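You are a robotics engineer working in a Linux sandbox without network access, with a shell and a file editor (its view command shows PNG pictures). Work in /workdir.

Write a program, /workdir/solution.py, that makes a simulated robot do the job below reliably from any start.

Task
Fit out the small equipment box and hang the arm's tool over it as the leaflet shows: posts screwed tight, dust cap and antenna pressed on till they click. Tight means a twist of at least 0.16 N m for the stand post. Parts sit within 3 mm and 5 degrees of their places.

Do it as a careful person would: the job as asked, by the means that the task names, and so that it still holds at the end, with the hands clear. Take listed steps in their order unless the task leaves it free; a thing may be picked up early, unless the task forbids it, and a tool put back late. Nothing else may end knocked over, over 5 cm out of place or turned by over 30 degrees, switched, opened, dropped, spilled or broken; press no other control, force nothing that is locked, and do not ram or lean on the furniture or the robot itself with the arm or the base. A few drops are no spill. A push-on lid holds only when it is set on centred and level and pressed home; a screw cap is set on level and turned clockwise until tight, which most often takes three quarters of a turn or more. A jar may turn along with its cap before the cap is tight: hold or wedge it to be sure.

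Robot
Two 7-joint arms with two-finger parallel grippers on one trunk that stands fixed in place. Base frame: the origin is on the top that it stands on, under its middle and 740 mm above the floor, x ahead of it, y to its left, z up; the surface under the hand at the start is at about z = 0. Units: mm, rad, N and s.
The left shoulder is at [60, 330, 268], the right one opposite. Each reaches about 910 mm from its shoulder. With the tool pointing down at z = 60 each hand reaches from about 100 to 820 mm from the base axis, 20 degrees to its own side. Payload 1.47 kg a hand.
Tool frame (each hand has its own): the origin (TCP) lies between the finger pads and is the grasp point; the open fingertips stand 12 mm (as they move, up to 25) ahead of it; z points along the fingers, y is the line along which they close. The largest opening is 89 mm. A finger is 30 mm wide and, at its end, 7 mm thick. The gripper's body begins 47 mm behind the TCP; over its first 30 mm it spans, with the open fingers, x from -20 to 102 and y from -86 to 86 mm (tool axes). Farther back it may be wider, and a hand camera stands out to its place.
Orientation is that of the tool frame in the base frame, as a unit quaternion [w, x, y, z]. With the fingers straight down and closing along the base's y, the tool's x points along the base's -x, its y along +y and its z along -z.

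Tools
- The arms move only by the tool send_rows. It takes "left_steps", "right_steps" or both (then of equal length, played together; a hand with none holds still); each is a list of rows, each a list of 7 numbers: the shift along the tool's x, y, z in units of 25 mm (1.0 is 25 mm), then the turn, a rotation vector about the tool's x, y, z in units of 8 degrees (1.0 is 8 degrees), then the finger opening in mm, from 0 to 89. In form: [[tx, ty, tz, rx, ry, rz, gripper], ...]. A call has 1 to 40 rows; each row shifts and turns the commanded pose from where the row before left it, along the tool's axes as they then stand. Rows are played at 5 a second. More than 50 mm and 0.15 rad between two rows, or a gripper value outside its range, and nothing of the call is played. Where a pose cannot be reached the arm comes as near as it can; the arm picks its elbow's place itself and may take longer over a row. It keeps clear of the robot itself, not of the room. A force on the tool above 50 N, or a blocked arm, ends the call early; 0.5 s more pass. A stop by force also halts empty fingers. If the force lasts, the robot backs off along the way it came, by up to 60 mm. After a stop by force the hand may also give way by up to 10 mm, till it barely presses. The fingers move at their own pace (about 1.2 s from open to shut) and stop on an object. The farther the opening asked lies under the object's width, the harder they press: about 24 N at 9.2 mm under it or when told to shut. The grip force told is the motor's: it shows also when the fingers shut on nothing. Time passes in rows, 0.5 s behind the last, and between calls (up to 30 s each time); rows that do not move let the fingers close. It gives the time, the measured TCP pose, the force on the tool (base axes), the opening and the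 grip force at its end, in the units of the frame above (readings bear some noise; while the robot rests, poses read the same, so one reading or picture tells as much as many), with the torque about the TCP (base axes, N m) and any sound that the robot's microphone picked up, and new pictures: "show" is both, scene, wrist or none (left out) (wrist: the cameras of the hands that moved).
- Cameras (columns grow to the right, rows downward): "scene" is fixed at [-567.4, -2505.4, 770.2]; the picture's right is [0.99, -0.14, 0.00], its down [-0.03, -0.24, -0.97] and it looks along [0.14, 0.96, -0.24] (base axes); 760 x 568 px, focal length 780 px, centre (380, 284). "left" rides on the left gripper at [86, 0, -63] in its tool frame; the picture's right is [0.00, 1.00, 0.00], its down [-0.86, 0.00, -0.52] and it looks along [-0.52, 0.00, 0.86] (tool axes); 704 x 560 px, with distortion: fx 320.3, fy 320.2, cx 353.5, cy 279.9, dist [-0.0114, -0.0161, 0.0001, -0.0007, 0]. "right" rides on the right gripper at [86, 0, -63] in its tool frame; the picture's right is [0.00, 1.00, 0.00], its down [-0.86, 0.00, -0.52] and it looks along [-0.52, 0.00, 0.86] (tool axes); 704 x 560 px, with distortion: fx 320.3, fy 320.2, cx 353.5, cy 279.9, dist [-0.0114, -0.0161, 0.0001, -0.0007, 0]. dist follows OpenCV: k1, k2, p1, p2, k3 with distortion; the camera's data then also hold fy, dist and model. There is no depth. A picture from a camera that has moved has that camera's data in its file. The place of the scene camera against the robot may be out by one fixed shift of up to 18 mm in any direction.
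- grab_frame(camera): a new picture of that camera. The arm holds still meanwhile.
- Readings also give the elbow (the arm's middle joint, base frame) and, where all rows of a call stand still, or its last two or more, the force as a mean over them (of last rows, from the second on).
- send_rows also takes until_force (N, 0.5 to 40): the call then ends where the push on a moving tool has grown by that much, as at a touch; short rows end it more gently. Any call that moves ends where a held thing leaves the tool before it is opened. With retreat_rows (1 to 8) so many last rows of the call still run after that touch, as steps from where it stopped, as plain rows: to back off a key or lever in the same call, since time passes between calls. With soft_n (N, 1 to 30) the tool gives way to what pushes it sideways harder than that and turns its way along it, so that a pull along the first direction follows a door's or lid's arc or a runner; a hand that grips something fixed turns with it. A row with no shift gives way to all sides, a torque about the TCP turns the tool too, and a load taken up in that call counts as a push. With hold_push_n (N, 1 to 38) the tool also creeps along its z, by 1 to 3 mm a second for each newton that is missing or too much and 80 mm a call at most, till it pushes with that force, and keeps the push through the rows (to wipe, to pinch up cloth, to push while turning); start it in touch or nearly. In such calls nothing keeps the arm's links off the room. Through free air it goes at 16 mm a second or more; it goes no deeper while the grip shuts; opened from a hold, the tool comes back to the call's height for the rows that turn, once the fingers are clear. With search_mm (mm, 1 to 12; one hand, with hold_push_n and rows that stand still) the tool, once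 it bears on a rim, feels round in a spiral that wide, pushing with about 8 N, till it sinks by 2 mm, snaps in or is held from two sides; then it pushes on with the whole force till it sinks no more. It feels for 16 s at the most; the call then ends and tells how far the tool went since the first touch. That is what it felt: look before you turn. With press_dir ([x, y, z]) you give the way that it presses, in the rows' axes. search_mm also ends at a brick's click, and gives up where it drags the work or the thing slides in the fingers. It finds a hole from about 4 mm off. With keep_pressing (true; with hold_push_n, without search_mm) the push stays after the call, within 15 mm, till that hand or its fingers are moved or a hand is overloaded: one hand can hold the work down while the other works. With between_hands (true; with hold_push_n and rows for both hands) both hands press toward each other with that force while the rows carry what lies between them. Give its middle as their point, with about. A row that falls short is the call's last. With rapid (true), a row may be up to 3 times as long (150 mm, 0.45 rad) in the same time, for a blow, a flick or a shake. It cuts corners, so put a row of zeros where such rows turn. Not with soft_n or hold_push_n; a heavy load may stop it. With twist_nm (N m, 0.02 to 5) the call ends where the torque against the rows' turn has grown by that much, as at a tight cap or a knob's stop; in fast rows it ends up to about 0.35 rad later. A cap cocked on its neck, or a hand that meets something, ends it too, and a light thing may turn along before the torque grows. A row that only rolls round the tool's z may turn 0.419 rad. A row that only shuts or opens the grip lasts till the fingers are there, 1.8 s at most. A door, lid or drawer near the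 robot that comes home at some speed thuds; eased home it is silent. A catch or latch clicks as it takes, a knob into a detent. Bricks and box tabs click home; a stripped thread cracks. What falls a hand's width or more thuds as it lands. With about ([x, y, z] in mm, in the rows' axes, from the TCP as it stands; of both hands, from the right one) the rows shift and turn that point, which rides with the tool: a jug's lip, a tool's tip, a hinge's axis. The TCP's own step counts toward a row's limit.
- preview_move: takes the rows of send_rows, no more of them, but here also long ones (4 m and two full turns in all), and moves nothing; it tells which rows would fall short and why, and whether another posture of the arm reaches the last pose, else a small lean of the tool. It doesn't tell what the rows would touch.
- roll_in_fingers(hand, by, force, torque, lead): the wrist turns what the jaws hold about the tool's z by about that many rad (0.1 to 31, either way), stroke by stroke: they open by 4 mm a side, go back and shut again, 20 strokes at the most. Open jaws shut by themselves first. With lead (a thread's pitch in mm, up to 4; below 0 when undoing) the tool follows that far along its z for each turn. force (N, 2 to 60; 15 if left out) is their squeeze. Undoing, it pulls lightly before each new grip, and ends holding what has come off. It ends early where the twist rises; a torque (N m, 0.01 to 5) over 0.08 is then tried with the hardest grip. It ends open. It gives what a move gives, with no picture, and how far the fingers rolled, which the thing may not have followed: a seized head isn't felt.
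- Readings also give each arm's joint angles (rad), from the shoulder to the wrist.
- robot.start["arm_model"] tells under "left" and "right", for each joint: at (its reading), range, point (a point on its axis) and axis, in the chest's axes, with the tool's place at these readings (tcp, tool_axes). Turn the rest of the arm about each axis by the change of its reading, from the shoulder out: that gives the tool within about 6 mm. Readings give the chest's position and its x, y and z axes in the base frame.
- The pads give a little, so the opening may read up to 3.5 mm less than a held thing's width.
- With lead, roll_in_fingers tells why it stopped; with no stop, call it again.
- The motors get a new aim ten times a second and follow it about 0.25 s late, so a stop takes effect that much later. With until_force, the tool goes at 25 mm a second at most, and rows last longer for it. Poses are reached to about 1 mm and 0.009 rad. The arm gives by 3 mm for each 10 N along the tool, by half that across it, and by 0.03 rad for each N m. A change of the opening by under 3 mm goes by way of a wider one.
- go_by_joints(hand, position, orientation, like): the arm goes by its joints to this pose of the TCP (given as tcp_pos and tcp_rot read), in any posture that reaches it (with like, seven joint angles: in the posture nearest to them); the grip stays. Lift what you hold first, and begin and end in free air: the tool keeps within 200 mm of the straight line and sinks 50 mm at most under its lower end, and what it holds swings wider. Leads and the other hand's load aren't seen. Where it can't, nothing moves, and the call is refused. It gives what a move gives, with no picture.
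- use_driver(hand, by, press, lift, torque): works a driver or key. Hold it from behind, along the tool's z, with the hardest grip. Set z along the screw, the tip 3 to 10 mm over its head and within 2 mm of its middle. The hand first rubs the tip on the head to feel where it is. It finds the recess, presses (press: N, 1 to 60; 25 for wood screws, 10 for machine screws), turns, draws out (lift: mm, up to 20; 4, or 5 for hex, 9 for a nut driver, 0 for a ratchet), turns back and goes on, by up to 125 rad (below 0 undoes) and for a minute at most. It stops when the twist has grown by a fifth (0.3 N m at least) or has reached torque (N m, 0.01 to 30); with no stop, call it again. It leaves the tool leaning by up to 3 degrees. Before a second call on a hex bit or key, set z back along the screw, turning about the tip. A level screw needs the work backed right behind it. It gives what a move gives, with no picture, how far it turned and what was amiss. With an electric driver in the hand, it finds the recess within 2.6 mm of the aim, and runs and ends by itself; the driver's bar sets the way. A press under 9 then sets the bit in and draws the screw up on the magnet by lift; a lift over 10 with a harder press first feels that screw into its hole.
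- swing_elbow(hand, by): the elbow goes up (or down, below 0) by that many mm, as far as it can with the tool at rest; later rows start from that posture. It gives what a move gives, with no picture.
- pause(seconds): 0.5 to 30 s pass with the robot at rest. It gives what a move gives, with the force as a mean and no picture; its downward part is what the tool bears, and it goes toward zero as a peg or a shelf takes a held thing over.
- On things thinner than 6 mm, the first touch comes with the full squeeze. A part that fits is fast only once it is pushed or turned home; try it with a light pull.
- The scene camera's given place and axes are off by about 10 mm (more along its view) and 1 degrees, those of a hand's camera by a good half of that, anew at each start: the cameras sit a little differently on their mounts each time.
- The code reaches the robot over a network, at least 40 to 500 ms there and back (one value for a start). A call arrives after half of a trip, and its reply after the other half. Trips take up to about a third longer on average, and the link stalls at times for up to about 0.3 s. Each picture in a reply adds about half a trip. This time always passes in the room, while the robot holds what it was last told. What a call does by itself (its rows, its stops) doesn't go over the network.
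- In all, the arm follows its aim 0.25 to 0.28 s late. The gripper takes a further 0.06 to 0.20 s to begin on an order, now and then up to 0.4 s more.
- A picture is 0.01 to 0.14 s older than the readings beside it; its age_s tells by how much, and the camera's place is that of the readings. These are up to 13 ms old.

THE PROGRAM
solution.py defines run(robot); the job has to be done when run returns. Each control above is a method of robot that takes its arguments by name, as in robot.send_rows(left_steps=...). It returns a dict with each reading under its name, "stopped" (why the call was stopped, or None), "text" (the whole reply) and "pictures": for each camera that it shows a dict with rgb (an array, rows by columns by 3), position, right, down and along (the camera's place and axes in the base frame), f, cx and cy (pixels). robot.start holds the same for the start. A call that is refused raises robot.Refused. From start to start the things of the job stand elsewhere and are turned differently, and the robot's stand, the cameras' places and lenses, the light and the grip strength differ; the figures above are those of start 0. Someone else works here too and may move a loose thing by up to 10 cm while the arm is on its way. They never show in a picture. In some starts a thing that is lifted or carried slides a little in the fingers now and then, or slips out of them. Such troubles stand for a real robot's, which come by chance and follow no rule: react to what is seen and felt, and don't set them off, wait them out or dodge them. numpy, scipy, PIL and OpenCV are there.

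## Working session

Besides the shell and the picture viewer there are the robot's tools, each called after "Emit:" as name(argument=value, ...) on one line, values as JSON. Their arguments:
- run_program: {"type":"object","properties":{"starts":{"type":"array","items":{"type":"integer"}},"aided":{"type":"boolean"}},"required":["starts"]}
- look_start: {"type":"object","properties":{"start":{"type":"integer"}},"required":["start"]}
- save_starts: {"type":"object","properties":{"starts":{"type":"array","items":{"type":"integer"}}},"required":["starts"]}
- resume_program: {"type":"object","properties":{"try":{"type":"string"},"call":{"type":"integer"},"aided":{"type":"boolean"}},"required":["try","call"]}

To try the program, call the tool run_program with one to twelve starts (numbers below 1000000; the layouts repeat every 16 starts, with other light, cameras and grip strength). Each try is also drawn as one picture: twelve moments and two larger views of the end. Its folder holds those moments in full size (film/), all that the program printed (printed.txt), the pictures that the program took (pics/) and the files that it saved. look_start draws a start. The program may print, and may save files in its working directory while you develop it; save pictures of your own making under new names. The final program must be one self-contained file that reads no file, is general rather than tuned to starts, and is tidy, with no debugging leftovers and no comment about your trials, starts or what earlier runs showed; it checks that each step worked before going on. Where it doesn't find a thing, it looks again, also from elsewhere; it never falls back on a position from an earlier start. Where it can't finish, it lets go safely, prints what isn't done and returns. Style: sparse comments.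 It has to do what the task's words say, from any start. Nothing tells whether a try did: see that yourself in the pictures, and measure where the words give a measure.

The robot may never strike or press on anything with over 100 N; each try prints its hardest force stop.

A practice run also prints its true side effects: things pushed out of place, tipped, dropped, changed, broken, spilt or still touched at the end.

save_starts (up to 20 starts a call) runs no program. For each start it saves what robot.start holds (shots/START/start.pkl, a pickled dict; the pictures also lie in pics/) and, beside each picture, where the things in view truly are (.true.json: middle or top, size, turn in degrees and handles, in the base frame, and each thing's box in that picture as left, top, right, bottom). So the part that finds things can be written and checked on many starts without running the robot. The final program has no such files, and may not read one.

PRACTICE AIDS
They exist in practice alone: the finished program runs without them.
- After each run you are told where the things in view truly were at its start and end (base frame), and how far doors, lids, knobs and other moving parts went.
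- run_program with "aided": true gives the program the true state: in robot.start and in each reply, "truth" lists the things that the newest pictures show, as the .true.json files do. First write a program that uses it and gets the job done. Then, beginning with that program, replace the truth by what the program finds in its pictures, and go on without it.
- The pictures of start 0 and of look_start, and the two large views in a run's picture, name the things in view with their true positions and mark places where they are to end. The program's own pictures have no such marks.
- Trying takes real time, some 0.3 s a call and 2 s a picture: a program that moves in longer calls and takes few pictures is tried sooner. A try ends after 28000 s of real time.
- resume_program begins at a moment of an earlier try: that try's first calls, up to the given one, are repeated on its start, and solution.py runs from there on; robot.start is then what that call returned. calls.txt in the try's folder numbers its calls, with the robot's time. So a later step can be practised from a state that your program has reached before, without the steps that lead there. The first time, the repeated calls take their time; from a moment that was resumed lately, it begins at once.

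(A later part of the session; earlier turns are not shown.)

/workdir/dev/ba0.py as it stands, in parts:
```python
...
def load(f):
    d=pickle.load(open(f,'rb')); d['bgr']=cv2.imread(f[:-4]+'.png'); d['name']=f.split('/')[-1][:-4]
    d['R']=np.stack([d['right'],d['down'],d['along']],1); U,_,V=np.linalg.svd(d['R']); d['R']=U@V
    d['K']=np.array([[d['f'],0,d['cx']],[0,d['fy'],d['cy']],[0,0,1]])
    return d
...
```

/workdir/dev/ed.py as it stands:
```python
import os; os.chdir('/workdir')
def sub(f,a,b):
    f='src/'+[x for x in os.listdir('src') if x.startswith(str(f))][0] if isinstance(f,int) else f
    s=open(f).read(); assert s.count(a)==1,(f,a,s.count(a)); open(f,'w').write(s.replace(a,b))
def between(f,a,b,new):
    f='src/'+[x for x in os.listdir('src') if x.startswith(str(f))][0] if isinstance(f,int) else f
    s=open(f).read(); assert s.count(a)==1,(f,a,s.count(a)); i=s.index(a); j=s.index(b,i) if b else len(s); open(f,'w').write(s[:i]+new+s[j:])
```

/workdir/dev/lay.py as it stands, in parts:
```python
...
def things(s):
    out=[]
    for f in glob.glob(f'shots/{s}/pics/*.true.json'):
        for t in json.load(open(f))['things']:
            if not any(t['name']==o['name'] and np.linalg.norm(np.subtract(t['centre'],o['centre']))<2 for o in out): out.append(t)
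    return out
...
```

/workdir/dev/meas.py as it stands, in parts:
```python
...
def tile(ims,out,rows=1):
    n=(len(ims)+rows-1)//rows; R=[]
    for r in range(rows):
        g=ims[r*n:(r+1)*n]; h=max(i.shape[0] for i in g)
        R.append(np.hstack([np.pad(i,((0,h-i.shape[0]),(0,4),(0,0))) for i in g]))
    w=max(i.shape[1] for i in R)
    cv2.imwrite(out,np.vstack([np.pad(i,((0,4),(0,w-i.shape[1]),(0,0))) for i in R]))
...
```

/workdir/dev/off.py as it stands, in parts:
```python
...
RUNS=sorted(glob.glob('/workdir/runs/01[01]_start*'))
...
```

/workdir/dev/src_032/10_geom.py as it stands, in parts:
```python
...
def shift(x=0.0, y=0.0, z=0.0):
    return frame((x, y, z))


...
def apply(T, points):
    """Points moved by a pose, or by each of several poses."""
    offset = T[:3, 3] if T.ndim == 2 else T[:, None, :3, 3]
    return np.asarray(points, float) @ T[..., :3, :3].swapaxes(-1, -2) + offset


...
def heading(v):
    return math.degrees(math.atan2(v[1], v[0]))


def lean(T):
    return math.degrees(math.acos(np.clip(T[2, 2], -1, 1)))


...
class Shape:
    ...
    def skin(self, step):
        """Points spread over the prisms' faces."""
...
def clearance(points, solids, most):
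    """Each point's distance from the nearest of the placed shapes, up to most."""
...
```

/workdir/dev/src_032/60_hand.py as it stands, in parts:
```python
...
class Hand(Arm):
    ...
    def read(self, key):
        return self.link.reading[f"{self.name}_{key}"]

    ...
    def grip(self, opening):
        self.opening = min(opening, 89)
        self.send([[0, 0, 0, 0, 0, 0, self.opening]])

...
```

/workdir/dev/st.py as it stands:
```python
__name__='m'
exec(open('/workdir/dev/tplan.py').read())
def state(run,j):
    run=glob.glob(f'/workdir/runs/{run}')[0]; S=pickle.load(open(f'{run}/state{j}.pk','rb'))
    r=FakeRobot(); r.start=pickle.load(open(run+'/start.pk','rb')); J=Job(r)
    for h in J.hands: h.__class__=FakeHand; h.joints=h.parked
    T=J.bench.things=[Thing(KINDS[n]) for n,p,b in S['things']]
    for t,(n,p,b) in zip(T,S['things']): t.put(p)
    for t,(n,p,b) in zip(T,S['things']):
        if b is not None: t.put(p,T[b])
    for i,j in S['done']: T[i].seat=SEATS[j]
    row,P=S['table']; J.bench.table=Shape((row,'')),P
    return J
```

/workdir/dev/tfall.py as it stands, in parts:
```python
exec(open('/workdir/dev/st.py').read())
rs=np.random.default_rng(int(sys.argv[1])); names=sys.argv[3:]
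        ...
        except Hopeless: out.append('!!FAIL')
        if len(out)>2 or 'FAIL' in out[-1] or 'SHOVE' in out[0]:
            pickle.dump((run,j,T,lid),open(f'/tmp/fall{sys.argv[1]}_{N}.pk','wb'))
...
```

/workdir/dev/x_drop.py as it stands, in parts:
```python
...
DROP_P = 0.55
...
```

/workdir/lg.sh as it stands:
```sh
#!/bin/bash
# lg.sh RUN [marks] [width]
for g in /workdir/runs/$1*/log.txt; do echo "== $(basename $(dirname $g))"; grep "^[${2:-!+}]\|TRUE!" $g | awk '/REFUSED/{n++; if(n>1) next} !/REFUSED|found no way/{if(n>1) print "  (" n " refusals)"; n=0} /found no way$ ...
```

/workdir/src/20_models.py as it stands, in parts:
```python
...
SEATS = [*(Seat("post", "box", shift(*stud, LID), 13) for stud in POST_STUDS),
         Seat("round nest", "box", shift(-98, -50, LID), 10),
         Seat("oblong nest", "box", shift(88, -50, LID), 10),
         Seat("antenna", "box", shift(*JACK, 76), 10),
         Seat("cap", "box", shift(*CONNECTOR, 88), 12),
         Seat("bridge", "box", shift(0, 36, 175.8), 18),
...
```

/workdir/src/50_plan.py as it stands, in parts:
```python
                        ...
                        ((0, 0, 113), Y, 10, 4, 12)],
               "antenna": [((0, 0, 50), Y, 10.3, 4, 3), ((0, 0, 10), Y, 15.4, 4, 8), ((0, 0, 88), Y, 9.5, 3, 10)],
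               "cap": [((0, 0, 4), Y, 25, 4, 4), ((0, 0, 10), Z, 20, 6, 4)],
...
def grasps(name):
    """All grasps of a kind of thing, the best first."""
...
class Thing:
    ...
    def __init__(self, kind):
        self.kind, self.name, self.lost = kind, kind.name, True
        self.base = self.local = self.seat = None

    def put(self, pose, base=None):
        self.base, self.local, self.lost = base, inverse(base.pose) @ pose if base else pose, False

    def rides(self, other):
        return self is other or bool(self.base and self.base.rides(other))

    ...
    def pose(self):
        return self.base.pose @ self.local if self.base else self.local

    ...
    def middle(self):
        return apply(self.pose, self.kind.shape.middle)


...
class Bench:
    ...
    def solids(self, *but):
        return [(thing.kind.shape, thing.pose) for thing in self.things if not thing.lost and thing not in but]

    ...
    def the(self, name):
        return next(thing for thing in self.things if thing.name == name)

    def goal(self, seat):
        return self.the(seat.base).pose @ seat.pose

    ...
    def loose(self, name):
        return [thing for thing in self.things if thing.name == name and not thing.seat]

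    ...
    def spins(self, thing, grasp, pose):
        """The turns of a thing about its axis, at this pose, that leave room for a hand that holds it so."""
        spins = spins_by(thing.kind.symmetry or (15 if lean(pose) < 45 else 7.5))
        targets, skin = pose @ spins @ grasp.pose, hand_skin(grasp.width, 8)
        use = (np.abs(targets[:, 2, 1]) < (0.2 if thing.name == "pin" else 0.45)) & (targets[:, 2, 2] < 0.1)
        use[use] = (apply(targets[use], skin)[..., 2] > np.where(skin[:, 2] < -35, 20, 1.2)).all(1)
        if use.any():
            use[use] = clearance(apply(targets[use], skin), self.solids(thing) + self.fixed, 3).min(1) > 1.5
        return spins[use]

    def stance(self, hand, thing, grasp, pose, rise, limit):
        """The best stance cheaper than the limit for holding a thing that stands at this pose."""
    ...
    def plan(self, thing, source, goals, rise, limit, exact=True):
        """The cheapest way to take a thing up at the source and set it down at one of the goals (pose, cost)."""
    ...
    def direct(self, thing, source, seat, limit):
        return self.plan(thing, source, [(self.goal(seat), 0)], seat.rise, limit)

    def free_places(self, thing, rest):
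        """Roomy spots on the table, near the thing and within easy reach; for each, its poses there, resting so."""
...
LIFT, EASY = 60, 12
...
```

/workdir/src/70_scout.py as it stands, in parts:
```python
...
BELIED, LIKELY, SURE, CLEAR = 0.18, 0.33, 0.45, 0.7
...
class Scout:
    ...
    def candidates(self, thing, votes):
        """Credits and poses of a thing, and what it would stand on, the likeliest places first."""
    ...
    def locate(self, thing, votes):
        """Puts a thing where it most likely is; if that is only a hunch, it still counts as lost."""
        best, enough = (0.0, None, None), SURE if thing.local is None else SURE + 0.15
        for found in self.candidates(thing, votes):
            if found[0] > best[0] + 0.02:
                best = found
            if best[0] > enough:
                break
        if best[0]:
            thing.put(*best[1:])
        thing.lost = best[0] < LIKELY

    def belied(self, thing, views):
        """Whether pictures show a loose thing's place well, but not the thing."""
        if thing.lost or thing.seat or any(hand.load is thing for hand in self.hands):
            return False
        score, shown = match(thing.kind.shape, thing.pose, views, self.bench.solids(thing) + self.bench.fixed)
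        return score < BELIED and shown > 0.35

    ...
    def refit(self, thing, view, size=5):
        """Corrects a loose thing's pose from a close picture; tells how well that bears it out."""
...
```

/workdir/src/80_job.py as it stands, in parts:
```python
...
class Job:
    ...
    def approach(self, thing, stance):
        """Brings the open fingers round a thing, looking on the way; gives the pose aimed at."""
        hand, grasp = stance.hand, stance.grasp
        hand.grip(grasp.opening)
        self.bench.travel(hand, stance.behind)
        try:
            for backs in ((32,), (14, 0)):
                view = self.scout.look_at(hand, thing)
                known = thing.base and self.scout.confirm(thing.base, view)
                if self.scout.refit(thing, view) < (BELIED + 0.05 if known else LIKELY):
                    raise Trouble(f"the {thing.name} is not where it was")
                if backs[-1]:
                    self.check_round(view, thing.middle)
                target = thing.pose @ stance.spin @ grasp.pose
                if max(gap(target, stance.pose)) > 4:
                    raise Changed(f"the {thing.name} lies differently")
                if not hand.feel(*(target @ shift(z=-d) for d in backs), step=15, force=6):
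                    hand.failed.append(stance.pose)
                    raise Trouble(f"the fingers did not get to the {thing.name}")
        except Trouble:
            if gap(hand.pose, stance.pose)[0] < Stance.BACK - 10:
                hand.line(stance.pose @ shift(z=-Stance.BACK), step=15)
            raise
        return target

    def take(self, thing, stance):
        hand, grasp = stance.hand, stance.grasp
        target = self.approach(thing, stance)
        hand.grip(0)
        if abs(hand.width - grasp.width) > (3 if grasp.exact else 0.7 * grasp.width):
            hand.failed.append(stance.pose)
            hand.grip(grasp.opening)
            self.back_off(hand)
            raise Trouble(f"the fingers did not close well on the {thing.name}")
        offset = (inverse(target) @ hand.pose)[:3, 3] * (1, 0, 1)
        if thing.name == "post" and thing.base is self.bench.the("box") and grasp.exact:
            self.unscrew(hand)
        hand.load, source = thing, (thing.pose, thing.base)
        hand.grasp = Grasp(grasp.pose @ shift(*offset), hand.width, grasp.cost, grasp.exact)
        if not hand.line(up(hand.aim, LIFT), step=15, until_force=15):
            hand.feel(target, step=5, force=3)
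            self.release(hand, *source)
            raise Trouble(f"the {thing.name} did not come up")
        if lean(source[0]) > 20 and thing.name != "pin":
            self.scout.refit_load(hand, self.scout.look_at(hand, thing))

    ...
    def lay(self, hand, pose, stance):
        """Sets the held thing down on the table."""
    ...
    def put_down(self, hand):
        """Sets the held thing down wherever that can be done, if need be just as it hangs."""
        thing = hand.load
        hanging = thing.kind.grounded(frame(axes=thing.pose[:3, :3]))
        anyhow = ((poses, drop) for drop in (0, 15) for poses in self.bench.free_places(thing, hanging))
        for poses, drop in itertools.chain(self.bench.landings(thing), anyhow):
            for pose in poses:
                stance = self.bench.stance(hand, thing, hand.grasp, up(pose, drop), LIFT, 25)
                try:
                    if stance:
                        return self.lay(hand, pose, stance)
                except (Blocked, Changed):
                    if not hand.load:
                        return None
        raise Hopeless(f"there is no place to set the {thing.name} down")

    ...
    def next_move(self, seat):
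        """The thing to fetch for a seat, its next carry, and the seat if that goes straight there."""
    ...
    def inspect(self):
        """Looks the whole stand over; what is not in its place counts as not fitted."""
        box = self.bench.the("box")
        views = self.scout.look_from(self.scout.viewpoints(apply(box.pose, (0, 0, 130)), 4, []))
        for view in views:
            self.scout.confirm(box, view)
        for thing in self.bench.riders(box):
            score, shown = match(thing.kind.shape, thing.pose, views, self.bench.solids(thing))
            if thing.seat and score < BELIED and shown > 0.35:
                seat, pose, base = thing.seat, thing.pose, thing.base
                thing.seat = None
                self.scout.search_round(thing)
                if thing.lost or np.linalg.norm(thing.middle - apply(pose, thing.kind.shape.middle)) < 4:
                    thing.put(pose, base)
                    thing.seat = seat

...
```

```bash
cd /workdir && export OMP_NUM_THREADS=1 OPENBLAS_NUM_THREADS=1; sed -i 's/frame(axes=thing/frame(rotation=thing/' src/80_job.py; cat > dev/fall1.py <<'E'
exec(open('/workdir/dev/st.py').read())
def fall(f):
    run,j,T,lid=pickle.load(open(f'/tmp/fall{f}.pk','rb')); J=state(run.split('/')[-1],j); b=J.bench; seat=SEATS[j]; th=b.loose(seat.name)[0]
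    for o in b.loose(seat.name)[1:]: b.things.remove(o)
    th.put(T,b.the('box') if lid else None); return J,b,th,seat
def plot(b,th,R=260):
    g=np.mgrid[R:-R:-1.,R:-R:-1.,0:1][...,0].transpose(1,2,0)+th.middle*(1,1,0); im=np.zeros((*g.shape[:2],3),np.uint8)
    for z in (5,20,40,65,100,150): im[clearance(g+z*Z,b.solids(th)+b.fixed,1)<0]=80+z
    for z in (5,12,20,40,80): im[clearance(g+z*Z,[(th.kind.shape,th.pose)],1)<0]=(0,0,255)
    return im
E
cat > /tmp/a.py <<'E'
exec(open('/workdir/dev/fall1.py').read())
J,b,th,seat=fall('1_3')
for i in range(3):
    _,p,s=J.next_move(seat); th.put(p.goal); print(th.middle,heading(th.pose[:3,2]))
    for poses in b.free_places(th,th.kind.rest):
        d=b.direct(th,poses[0],seat,20); pl=b.plan(th,th.pose,[(poses[0],0)],LIFT,60,False)
        print('  ',poses[0][:3,3],len(poses),d and d.cost,pl and pl.cost)
ims=[plot(b,th)]
J,b,th,seat=fall('1_34'); ims.append(plot(b,th)); tile(ims)
E
python3 /tmp/a.py
```

```text
[ 400.  -380.    13.2] -1.2722218725854067e-14
   [ 400. -380.    0.] 1 None 4.831412169412714
   [ 600. -360.    0.] 1 None 4.714545699844361
   [540. 420.   0.] 1 None 14.112262555004072
[ 400.  -380.    13.2] -1.2722218725854067e-14
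   [ 400. -380.    0.] 1 None 4.831412169412714
   [ 600. -360.    0.] 1 None 4.714545699844361
   [540. 420.   0.] 1 None 14.112262555004072
[ 400.  -380.    13.2] -1.2722218725854067e-14
   [ 400. -380.    0.] 1 None 4.831412169412714
   [ 600. -360.    0.] 1 None 4.714545699844361
   [540. 420.   0.] 1 None 14.112262555004072
```

View /workdir/pics/m.png

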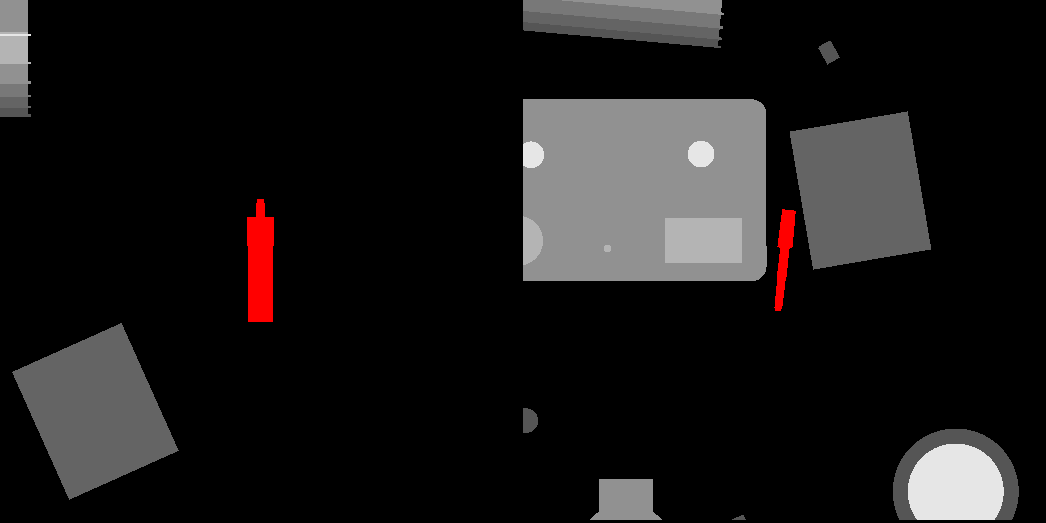

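```bash
cd /workdir && export OMP_NUM_THREADS=1 OPENBLAS_NUM_THREADS=1; cat > /tmp/e.py <<'E'
exec(open('/workdir/dev/ed.py').read())
sub(50,"""        use[use] = (apply(targets[use], skin)[..., 2] > np.where(skin[:, 2] < -35, 20, 1.2)).all(1)
""","""        floors = np.where(skin[:, 2] < -35, 20, 1.2 if grasp.exact else 0.2)
        use[use] = (apply(targets[use], skin)[..., 2] > floors).all(1)
""")
sub(50,"((0, 0, 88), Y, 9.5, 3, 10)","((0, 0, 92), Y, 9.5, 2.5, 10)")
E
python3 /tmp/e.py; cat > /tmp/a.py <<'E'
exec(open('/workdir/dev/fall1.py').read())
J,b,th,seat=fall('1_3'); print([(t.name,t.middle.round(),bool(t.seat)) for t in b.things if t.name=='post'],b.goal(seat)[:3,3])
J,b,th,seat=fall('1_34'); _,p,s=J.next_move(seat); print(p and (p.cost,p.take.grasp.cost,lean(p.goal)))
E
python3 /tmp/a.py; sed -i "s/if len(out)>2 or/if time.time()-t0>40 or len(out)>2 or/" dev/tfall.py; (timeout 300 python3 dev/tfall.py 3 4 bridge tool > /tmp/o1 2>&1 & timeout 300 python3 dev/tfall.py 4 8 pin > /tmp/o2 2>&1; wait); cat /tmp/o1 /tmp/o2
```

```text
[('post', array([396., 145., 131.]), True), ('post', array([505., -85.,  13.]), False)] [396.3  -24.06  70.  ]
(np.float64(23.343098597582465), np.float64(13.0), 0.0)
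6 tool l82 34 (217,202) room 7: SHOVE [-72. -96.] | l t75 w55 8+12+2 ->l0 | l t0 w43 0+0+0 23s
total 16
3 pin l180 35 (464,-124) room 5: SHOVE [  28. -147.] | r t150 w6 25+0+1 ->l90 | r t90 w16 5+1+7 84s
4 pin l180 46 (378,48) lid room 3: SHOVE [  4. 120.] | l t90 w16 8+1+0 ->l90 | l t90 w16 4+0+1 99s
```

```bash
cd /workdir && export OMP_NUM_THREADS=1 OPENBLAS_NUM_THREADS=1; cat > /tmp/a.py <<'E'
exec(open('/workdir/dev/fall1.py').read())
J,b,th,seat=fall('1_3'); print([(t.name,*t.middle.round().tolist()) for t in b.things])
G=[g for g in grasps('post') if g.exact]; print([(g.cost) for g in G])
for h in J.hands:
    for P in (shift(400,-380),b.goal(seat)):
        s=b.stance(h,th,G[0],P,60,50); print(h.name,len(b.spins(th,G[0],P)),s and s.cost)
E
python3 /tmp/a.py; ./lg.sh 028_start47 '+' 120 5
```

```text
[('box', 360.0, 61.0, 50.0), ('leaflet', 677.0, 59.0, 99.0), ('peg block', 249.0, -215.0, 19.0), ('cradle', 341.0, 419.0, 53.0), ('post', 396.0, 145.0, 131.0), ('post', 505.0, -85.0, 13.0), ('antenna', 430.0, -71.0, 127.0), ('bridge', 397.0, 60.0, 182.0), ('tool', 396.0, 59.0, 159.0), ('round nest', 310.0, 158.0, 97.0), ('oblong nest', 310.0, -27.0, 97.0), ('cap', 302.0, 68.0, 98.0), ('pin', 397.0, 103.0, 195.0), ('pin', 396.0, 14.0, 195.0)]
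[np.float64(0.0), np.float64(0.34285714285714286), np.float64(1.1428571428571428), np.float64(2.142857142857143)]
left 24 None
left 0 None
right 24 0.3801132977284282
right 0 None
== 028_start47
+ carry pin (503.1 100 8) y-1 l90 right tilt 90 w41 cost 10.0+0.6+0.5 VIA (420 -320 8) y90 l90  #52 cpu 57
+ carry pin (503.3 154.1 8) y3 l90 left tilt 90 w41 cost 11.0+1.2+1.9 VIA (420 -320 8) y90 l90  #58 cpu 86
+ carry post (278.7 -158.2 26) y-66 l0 left tilt 0 w26 cost 0.0+0.1+0.1   #85 cpu 89
+ carry post (311.4 -230.9 26) y-66 l0 left tilt 0 w26 cost 0.0+0.5+0.0   #116 cpu 90
+ carry round nest (440 416.1 0) y0 l0 left tilt 0 w50 cost 0.0+0.2+1.2   #140 cpu 91
```

```bash
cd /workdir && ./lg.sh 028_start47 '!+' 150 100 | tail -8; cat dev/x_drop.py; cat mk.sh
```

```text
! 071r confirm box True by (-1.1 2.1 0) true(0.2 -0.9 0) y-90
- 072r inhand 0.46 (was 0.46) (0 0 0)/-0.0 TRUE!(-0.8 -2.4 0.2)
+ carry pin (227.6 -74.1 8) y-121 l90 left tilt 90 w16 cost 4.0+0.4+0.8   #331 cpu 107
! 076l confirm tool True by (0.4 -1.7 0)/(0 0 -0.5) true(0.3 0.6 -0.7) y-91
! locate post [0.6] (396.3 -25 72.2) y135 l0 box true(0.1 0.1 -1.7) 0s
! TROUBLE Hopeless the post could not be fitted
+ OPEN ['post']
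+ END sim 808s real 1372s cpu 112s calls 378 pics 86

# ======== drop injection (development only)
DROP_P = 0.55
class Inj: rs = None; armed = None; seen = set(); seat = None
@patch(Job, 'take')
def _(old, self, thing, stance):
    if Inj.rs is None: Inj.rs = np.random.default_rng(int(abs(self.link.robot.start['left_tcp_pos'][0]) * 1000 + self.hands[0].camera.fix[0, 3] * 1e3) % 2 ** 31)
    Inj.armed = None
    old(self, thing, stance)
    if id(thing) not in Inj.seen:
        Inj.seen.add(id(thing))
        if Inj.rs.random() < DROP_P: Inj.armed = stance.hand
@patch(Bench, 'follow')
def _(old, self, hand, q):
    if Inj.armed is not hand or not hand.load: return old(self, hand, q)
    Inj.armed, rs = None, Inj.rs
    way = self.route(hand, q)
    if not way: return old(self, hand, q)
    pts = [(k, a + s * (b - a)) for k, (a, b) in enumerate(zip(way, way[1:])) for s in np.linspace(0, 1, 2 + int(np.abs(b - a).max() / .1))[:-1]]
    P = hand.forward(np.array([p for _, p in pts]))[0]; box = self.the('box'); L = apply(inverse(box.pose), P[:, :3, 3])
    ok = [i for i in range(len(pts) - 1) if abs(L[i, 0]) > 175 or abs(L[i, 1]) > 115] if rs.random() < .9 else list(range(len(pts) - 1))
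    ok = [i for i in ok if P[i, 2, 3] < 340] or [0]
    i = ok[rs.integers(len(ok))]; k, via = pts[i]; sub_way = way[:k + 1] + [via]
    for a, b in zip(sub_way, sub_way[1:]):
        if np.abs(a - b).max() > .02: hand.swing(a, b)
    d = unit(P[i + 1, :3, 3] - P[i, :3, 3]) * rs.uniform(5, 12); r = np.r_[rs.normal(0, .35, 2), 0]; w = min(hand.width + 12, 89)
    rows = [[*(hand.pose[:3, :3].T @ d / 25).tolist(), *r.tolist(), w]] * 3
    log('+', f'INJECT {hand.load.name} at {sv(hand.pose[:3,3])}')
    hand.send(rows); hand.aim = hand.pose; hand.grip(0); hand.check_load()
    log('!', 'INJECT failed'); return old(self, hand, q)
@patch(Scout, 'comb')
def _(old, self):
    try: old(self)
    except Hopeless:
        for t in [t for t in self.bench.things if t.lost]:
            tr = [x for x in JOB[0].link.robot.truth or [] if x['name'].endswith(t.name)]
            log('! GIVEUP', t.name, [(x['centre'], x['tilt']) for x in tr]); self.bench.things.remove(t)
        raise
@patch(Job, 'fit')
def _(old, self, seat):
    if seat.name == 'bridge' and any(s.name == 'post' for s in self.bench.open_seats()): raise Hopeless('no posts')
    try:
        if not self.bench.loose(seat.name): return
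        old(self, seat)
    except Hopeless as e:
        log('! SKIP', seat.name, e)
        if any(h.load for h in self.hands) or seat.name in ('bridge', 'tool'): raise
        for t in self.bench.loose(seat.name)[:1]: t.name = 'junk ' + t.name
@patch(Job, 'inspect')
def _(old, self):
    old(self)
    if self.bench.open_seats(): raise Hopeless('skipped some')
#!/bin/bash
# mk.sh [final | RESUME_STATE [extra.py]]
cd /workdir
if [ "$1" = final ]; then cat src/*.py > solution.py; else cat src/*.py dev/wrap.py > solution.py
[ -n "$1" ] && [ "$1" != - ] && echo "RESUME = '/workdir/$1'" >> solution.py; [ -n "$2" ] && cat $2 >> solution.py; fi
python -c "import ast;ast.parse(open('/workdir/solution.py').read())" && wc -l solution.py
```

```bash
cd /workdir && export OMP_NUM_THREADS=1 OPENBLAS_NUM_THREADS=1; cat > /tmp/e.py <<'E'
exec(open('/workdir/dev/ed.py').read())
sub(50,'''        self.base = self.local = self.seat = None

''','''        self.base = self.local = self.seat = None
        self.credit, self.missed = 0.0, []

''')
sub(50,'''    def rides(self, other):''','''    def misses(self, pose):
        """How often it has been sought in vain at this pose."""
        return sum(np.linalg.norm(apply(pose, self.kind.shape.middle) - spot) < 15 for spot in self.missed)

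    def rides(self, other):''')
between(70,"        for found in self.candidates(thing, votes):","    def belied(",'''        for score, pose, base in self.candidates(thing, votes):
            score -= 1 if pose is None else (SURE - LIKELY) * thing.misses(pose)
            if score > best[0] + 0.02:
                best = score, pose, base
            if best[0] > enough:
                break
        if best[0]:
            thing.put(*best[1:])
        thing.credit, thing.lost = best[0], best[0] < LIKELY

''')
sub(80,'''                if self.scout.refit(thing, view) < (BELIED + 0.05 if known else LIKELY):
                    raise''','''                unseen = self.scout.refit(thing, view) < (BELIED + 0.05 if known else LIKELY)
                if unseen and not thing.misses(thing.pose):
                    thing.missed.append(thing.middle)
                    raise''')
sub(80,'''            hand.failed.append(stance.pose)
            hand.grip(grasp.opening)''','''            hand.failed.append(stance.pose)
            thing.missed += [thing.middle] * (hand.width < 3)
            hand.grip(grasp.opening)''')
sub(80,"        hand.load, source = thing, (thing.pose, thing.base)\n","        hand.load, source, thing.missed = thing, (thing.pose, thing.base), []\n")
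sub(80,"if thing.lost or np.linalg.norm(thing.middle - apply(pose","if thing.credit < SURE or np.linalg.norm(thing.middle - apply(pose")
E
python3 /tmp/e.py; grep -n "4500" dev/wrap.py; sed -i 's/4500/2700/' dev/wrap.py
python3 - <<'E'
s=open('/workdir/dev/x_drop.py').read()
s=s.replace("DROP_P = 0.55","DROP_P = {'post': .15, 'round nest': .25, 'oblong nest': .25, 'antenna': .3, 'cap': .35, 'bridge': .35, 'tool': .5, 'pin': .4}").replace("< DROP_P:","< DROP_P[thing.name]:").replace("rs.random() < .9 else","rs.random() < .5 else")
open('/workdir/dev/x_drop.py','w').write(s)
E
cat dev/tfind.py | head -20; (timeout 280 python3 dev/tfind.py 0 5 11 > /tmp/o1 2>&1 & timeout 280 python3 dev/tfind.py 3 13 15 > /tmp/o2 2>&1; wait); cat /tmp/o1 /tmp/o2 | cut -c1-400; ./mk.sh - dev/x_drop.py
```

```text
138:def watchdog(seconds=4500):
__name__='m'
exec(open('/workdir/dev/tplan.py').read())
def survey_views(run):
    if glob.glob(run+'/L00.pkl'):
        V,truth=loadviews(run); V=[v for n,v in V.items() if n[1]=='0']
        for c in {id(v.camera):v.camera for v in V}.values(): balance(c,[v for v in V if v.camera is c])
    else:
        F=sorted(glob.glob(run+'/v*.pk')); V=[]; truth=[]; S=pickle.load(open(run+'/stateS.pk','rb')) if os.path.exists(run+'/stateS.pk') else None
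        for f in F[:14]:
            d=pickle.load(open(f,'rb')); v=loadv(f); v.camera.fix,v.camera.wood=S['cams'][f[-4]=='r'][:2]; V.append(v)
    truth=lay.things(int(run.split('start')[1])%16)
    return V,truth
for a in sys.argv[1:]:
    run=RUNS[int(a)] if a.isdigit() else glob.glob(f'/workdir/runs/{a}')[0]
    V,truth=survey_views(run); things=[truepose(t) for t in truth]
    r=FakeRobot(); r.start=pickle.load(open(run+'/start.pk','rb')); J=Job(r); J.bench.things=[Thing(KINDS[n]) for n in STOCK]
    t0=time.time(); out=[]; C=J.scout.candidates
    def cand(th,v):
        th.sc=[]
        for c in C(th,v): th.sc.append(c[0]); yield c
Traceback (most recent call last):
  File "/workdir/dev/tfind.py", line 22, in <module>
    J.scout.review(V,BENCH)
    ~~~~~~~~~~~~~~^^^^^^^^^
  File "/workdir/src/70_scout.py", line 178, in review
    self.locate(thing, votes)
    ~~~~~~~~~~~^^^^^^^^^^^^^^
  File "/workdir/src/70_scout.py", line 154, in locate
    for score, pose, base in self.candidates(thing, votes):
                             ~~~~~~~~~~~~~~~^^^^^^^^^^^^^^
  File "/workdir/dev/tfind.py", line 20, in cand
    for c in C(th,v): th.sc.append(c[0]); yield c
             ~^^^^^^
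  File "/workdir/src/70_scout.py", line 146, in candidates
    yield *lying_on(base), base
           ~~~~~~~~^^^^^^
  File "/workdir/src/70_scout.py", line 127, in lying_on
    best = resting([kind.rest], base)
  File "/workdir/src/70_scout.py", line 124, in resting
    return find(kind, [up(T, height) for T in rests], ground or self.bench.table, votes, others, tilting)
  File "/workdir/src/45_find.py", line 135, in find
    for vote, T in votes.guesses(kind, rest, ground, others, 10):
                   ~~~~~~~~~~~~~^^^^^^^^^^^^^^^^^^^^^^^^^^^^^^^^
  File "/workdir/src/45_find.py", line 75, in guesses
    scores *= clearance(self.level(10)[::stride, ::stride], [ground], 30) < 20
              ~~~~~~~~~^^^^^^^^^^^^^^^^^^^^^^^^^^^^^^^^^^^^^^^^^^^^^^^^^^
  File "/workdir/src/10_geom.py", line 217, in clearance
    for shape, T in solids:
        ^^^^^^^^
TypeError: cannot unpack non-iterable NoneType object
Traceback (most recent call last):
  File "/workdir/dev/tfind.py", line 22, in <module>
    J.scout.review(V,BENCH)
    ~~~~~~~~~~~~~~^^^^^^^^^
  File "/workdir/src/70_scout.py", line 178, in review
    self.locate(thing, votes)
    ~~~~~~~~~~~^^^^^^^^^^^^^^
  File "/workdir/src/70_scout.py", line 154, in locate
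    for score, pose, base in self.candidates(thing, votes):
                             ~~~~~~~~~~~~~~~^^^^^^^^^^^^^^
  File "/workdir/dev/tfind.py", line 20, in cand
    for c in C(th,v): th.sc.append(c[0]); yield c
             ~^^^^^^
  File "/workdir/src/70_scout.py", line 146, in candidates
    yield *lying_on(base), base
           ~~~~~~~~^^^^^^
  File "/workdir/src/70_scout.py", line 127, in lying_on
    best = resting([kind.rest], base)
  File "/workdir/src/70_scout.py", line 124, in resting
    return find(kind, [up(T, height) for T in rests], ground or self.bench.table, votes, others, tilting)
  File "/workdir/src/45_find.py", line 135, in find
    for vote, T in votes.guesses(kind, rest, ground, others, 10):
                   ~~~~~~~~~~~~~^^^^^^^^^^^^^^^^^^^^^^^^^^^^^^^^
  File "/workdir/src/45_find.py", line 75, in guesses
    scores *= clearance(self.level(10)[::stride, ::stride], [ground], 30) < 20
              ~~~~~~~~~^^^^^^^^^^^^^^^^^^^^^^^^^^^^^^^^^^^^^^^^^^^^^^^^^^
  File "/workdir/src/10_geom.py", line 217, in clearance
    for shape, T in solids:
        ^^^^^^^^
TypeError: cannot unpack non-iterable NoneType object
2297 solution.py
```

```bash
cd /workdir && export OMP_NUM_THREADS=1 OPENBLAS_NUM_THREADS=1; sed -i 's/    J.scout.review(V,BENCH)/    J.bench.table=Votes(V).table(); J.scout.review(V,BENCH)/' dev/tfind.py; (timeout 400 python3 dev/tfind.py 0 2 5 7 11 12 > /tmp/o1 2>&1 & timeout 400 python3 dev/tfind.py 1 3 8 10 13 15 > /tmp/o2 2>&1; wait); cat /tmp/o1 /tmp/o2 | cut -c1-300|tail -14
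```

```text
0 box 66 lea 63 peg 69 cra 76 pos 61 pos 58 ant 70 bri 86 too 68 rou 76 obl 67 cap 85 pin 60 pin 59 28
2 box 67 lea 58 peg 72 cra 73 pos 59 pos 56 ant 72 bri 85 too 66 rou 75 obl 63 cap 83 pin 58 pin 57 25
5 box 66 lea 59 peg 73 cra 74 pos 60 pos 59 ant 69 bri 83 too 72 rou 75 obl 66 cap 82 pin 60 pin 58 24
7 box 66 lea 57 peg 69 cra 76 pos 59 pos 54 ant 68 bri 87 too 71 rou 74 obl 64 cap 81 pin 59 pin 58 22
11 box 66 lea 60 peg 71 cra 77 pos 57 pos 61 ant 70 bri 88 too 69 rou 73 obl 60 cap 84 pin 59 pin 56 27
12 box 67 lea 62 peg 72 cra 77 pos 58 pos 58 ant 69 bri 86 too 72 rou 71 obl 64 cap 86 pin 62!!180/94 pin 59 26
1 box 66 lea 59 peg 70 cra 75 pos 56 pos 58 ant 72 bri 86 too 67 rou 73 obl 62 cap 82 pin 59 pin 57 28
3 box 68 lea 60 peg 72 cra 76 pos 59 pos 61 ant 71 bri 86 too 69 rou 74 obl 64 cap 81 pin 64 pin 58 27
8 box 68 lea 65 peg 70 cra 76 pos 60 pos 52 ant 69 bri 86 too 71 rou 73 obl 61 cap 83 pin 58 pin 58 25
10 box 67 lea 58 peg 74 cra 75 pos 59 pos 56 ant 70 bri 87 too 72 rou 74 obl 68 cap 85 pin 55 pin 62 21
13 box 65 lea 53 peg 70 cra 74 pos 60 pos 60 ant 69 bri 86 too 70 rou 69 obl 65 cap 84 pin 58 pin 57 27
15 box 66 lea 61 peg 70 cra 72 pos 59 pos 58 ant 67 bri 86 too 70 rou 74 obl 65 cap 82 pin 59 pin 56 26
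```

```bash
cd /workdir && export OMP_NUM_THREADS=1 OPENBLAS_NUM_THREADS=1; cat > /tmp/a.py <<'E'
__name__='m'
exec(open('/workdir/dev/tplan.py').read())
print(RUNS[12]); print([(t['centre'],t['yaw']) for t in lay.things(int(RUNS[12].split('start')[1])%16) if 'pin' in t['name']])
E
python3 /tmp/a.py
```

```text
/workdir/runs/011_start28
[([224.0, -157.0, 8.0], 34.0)]
```

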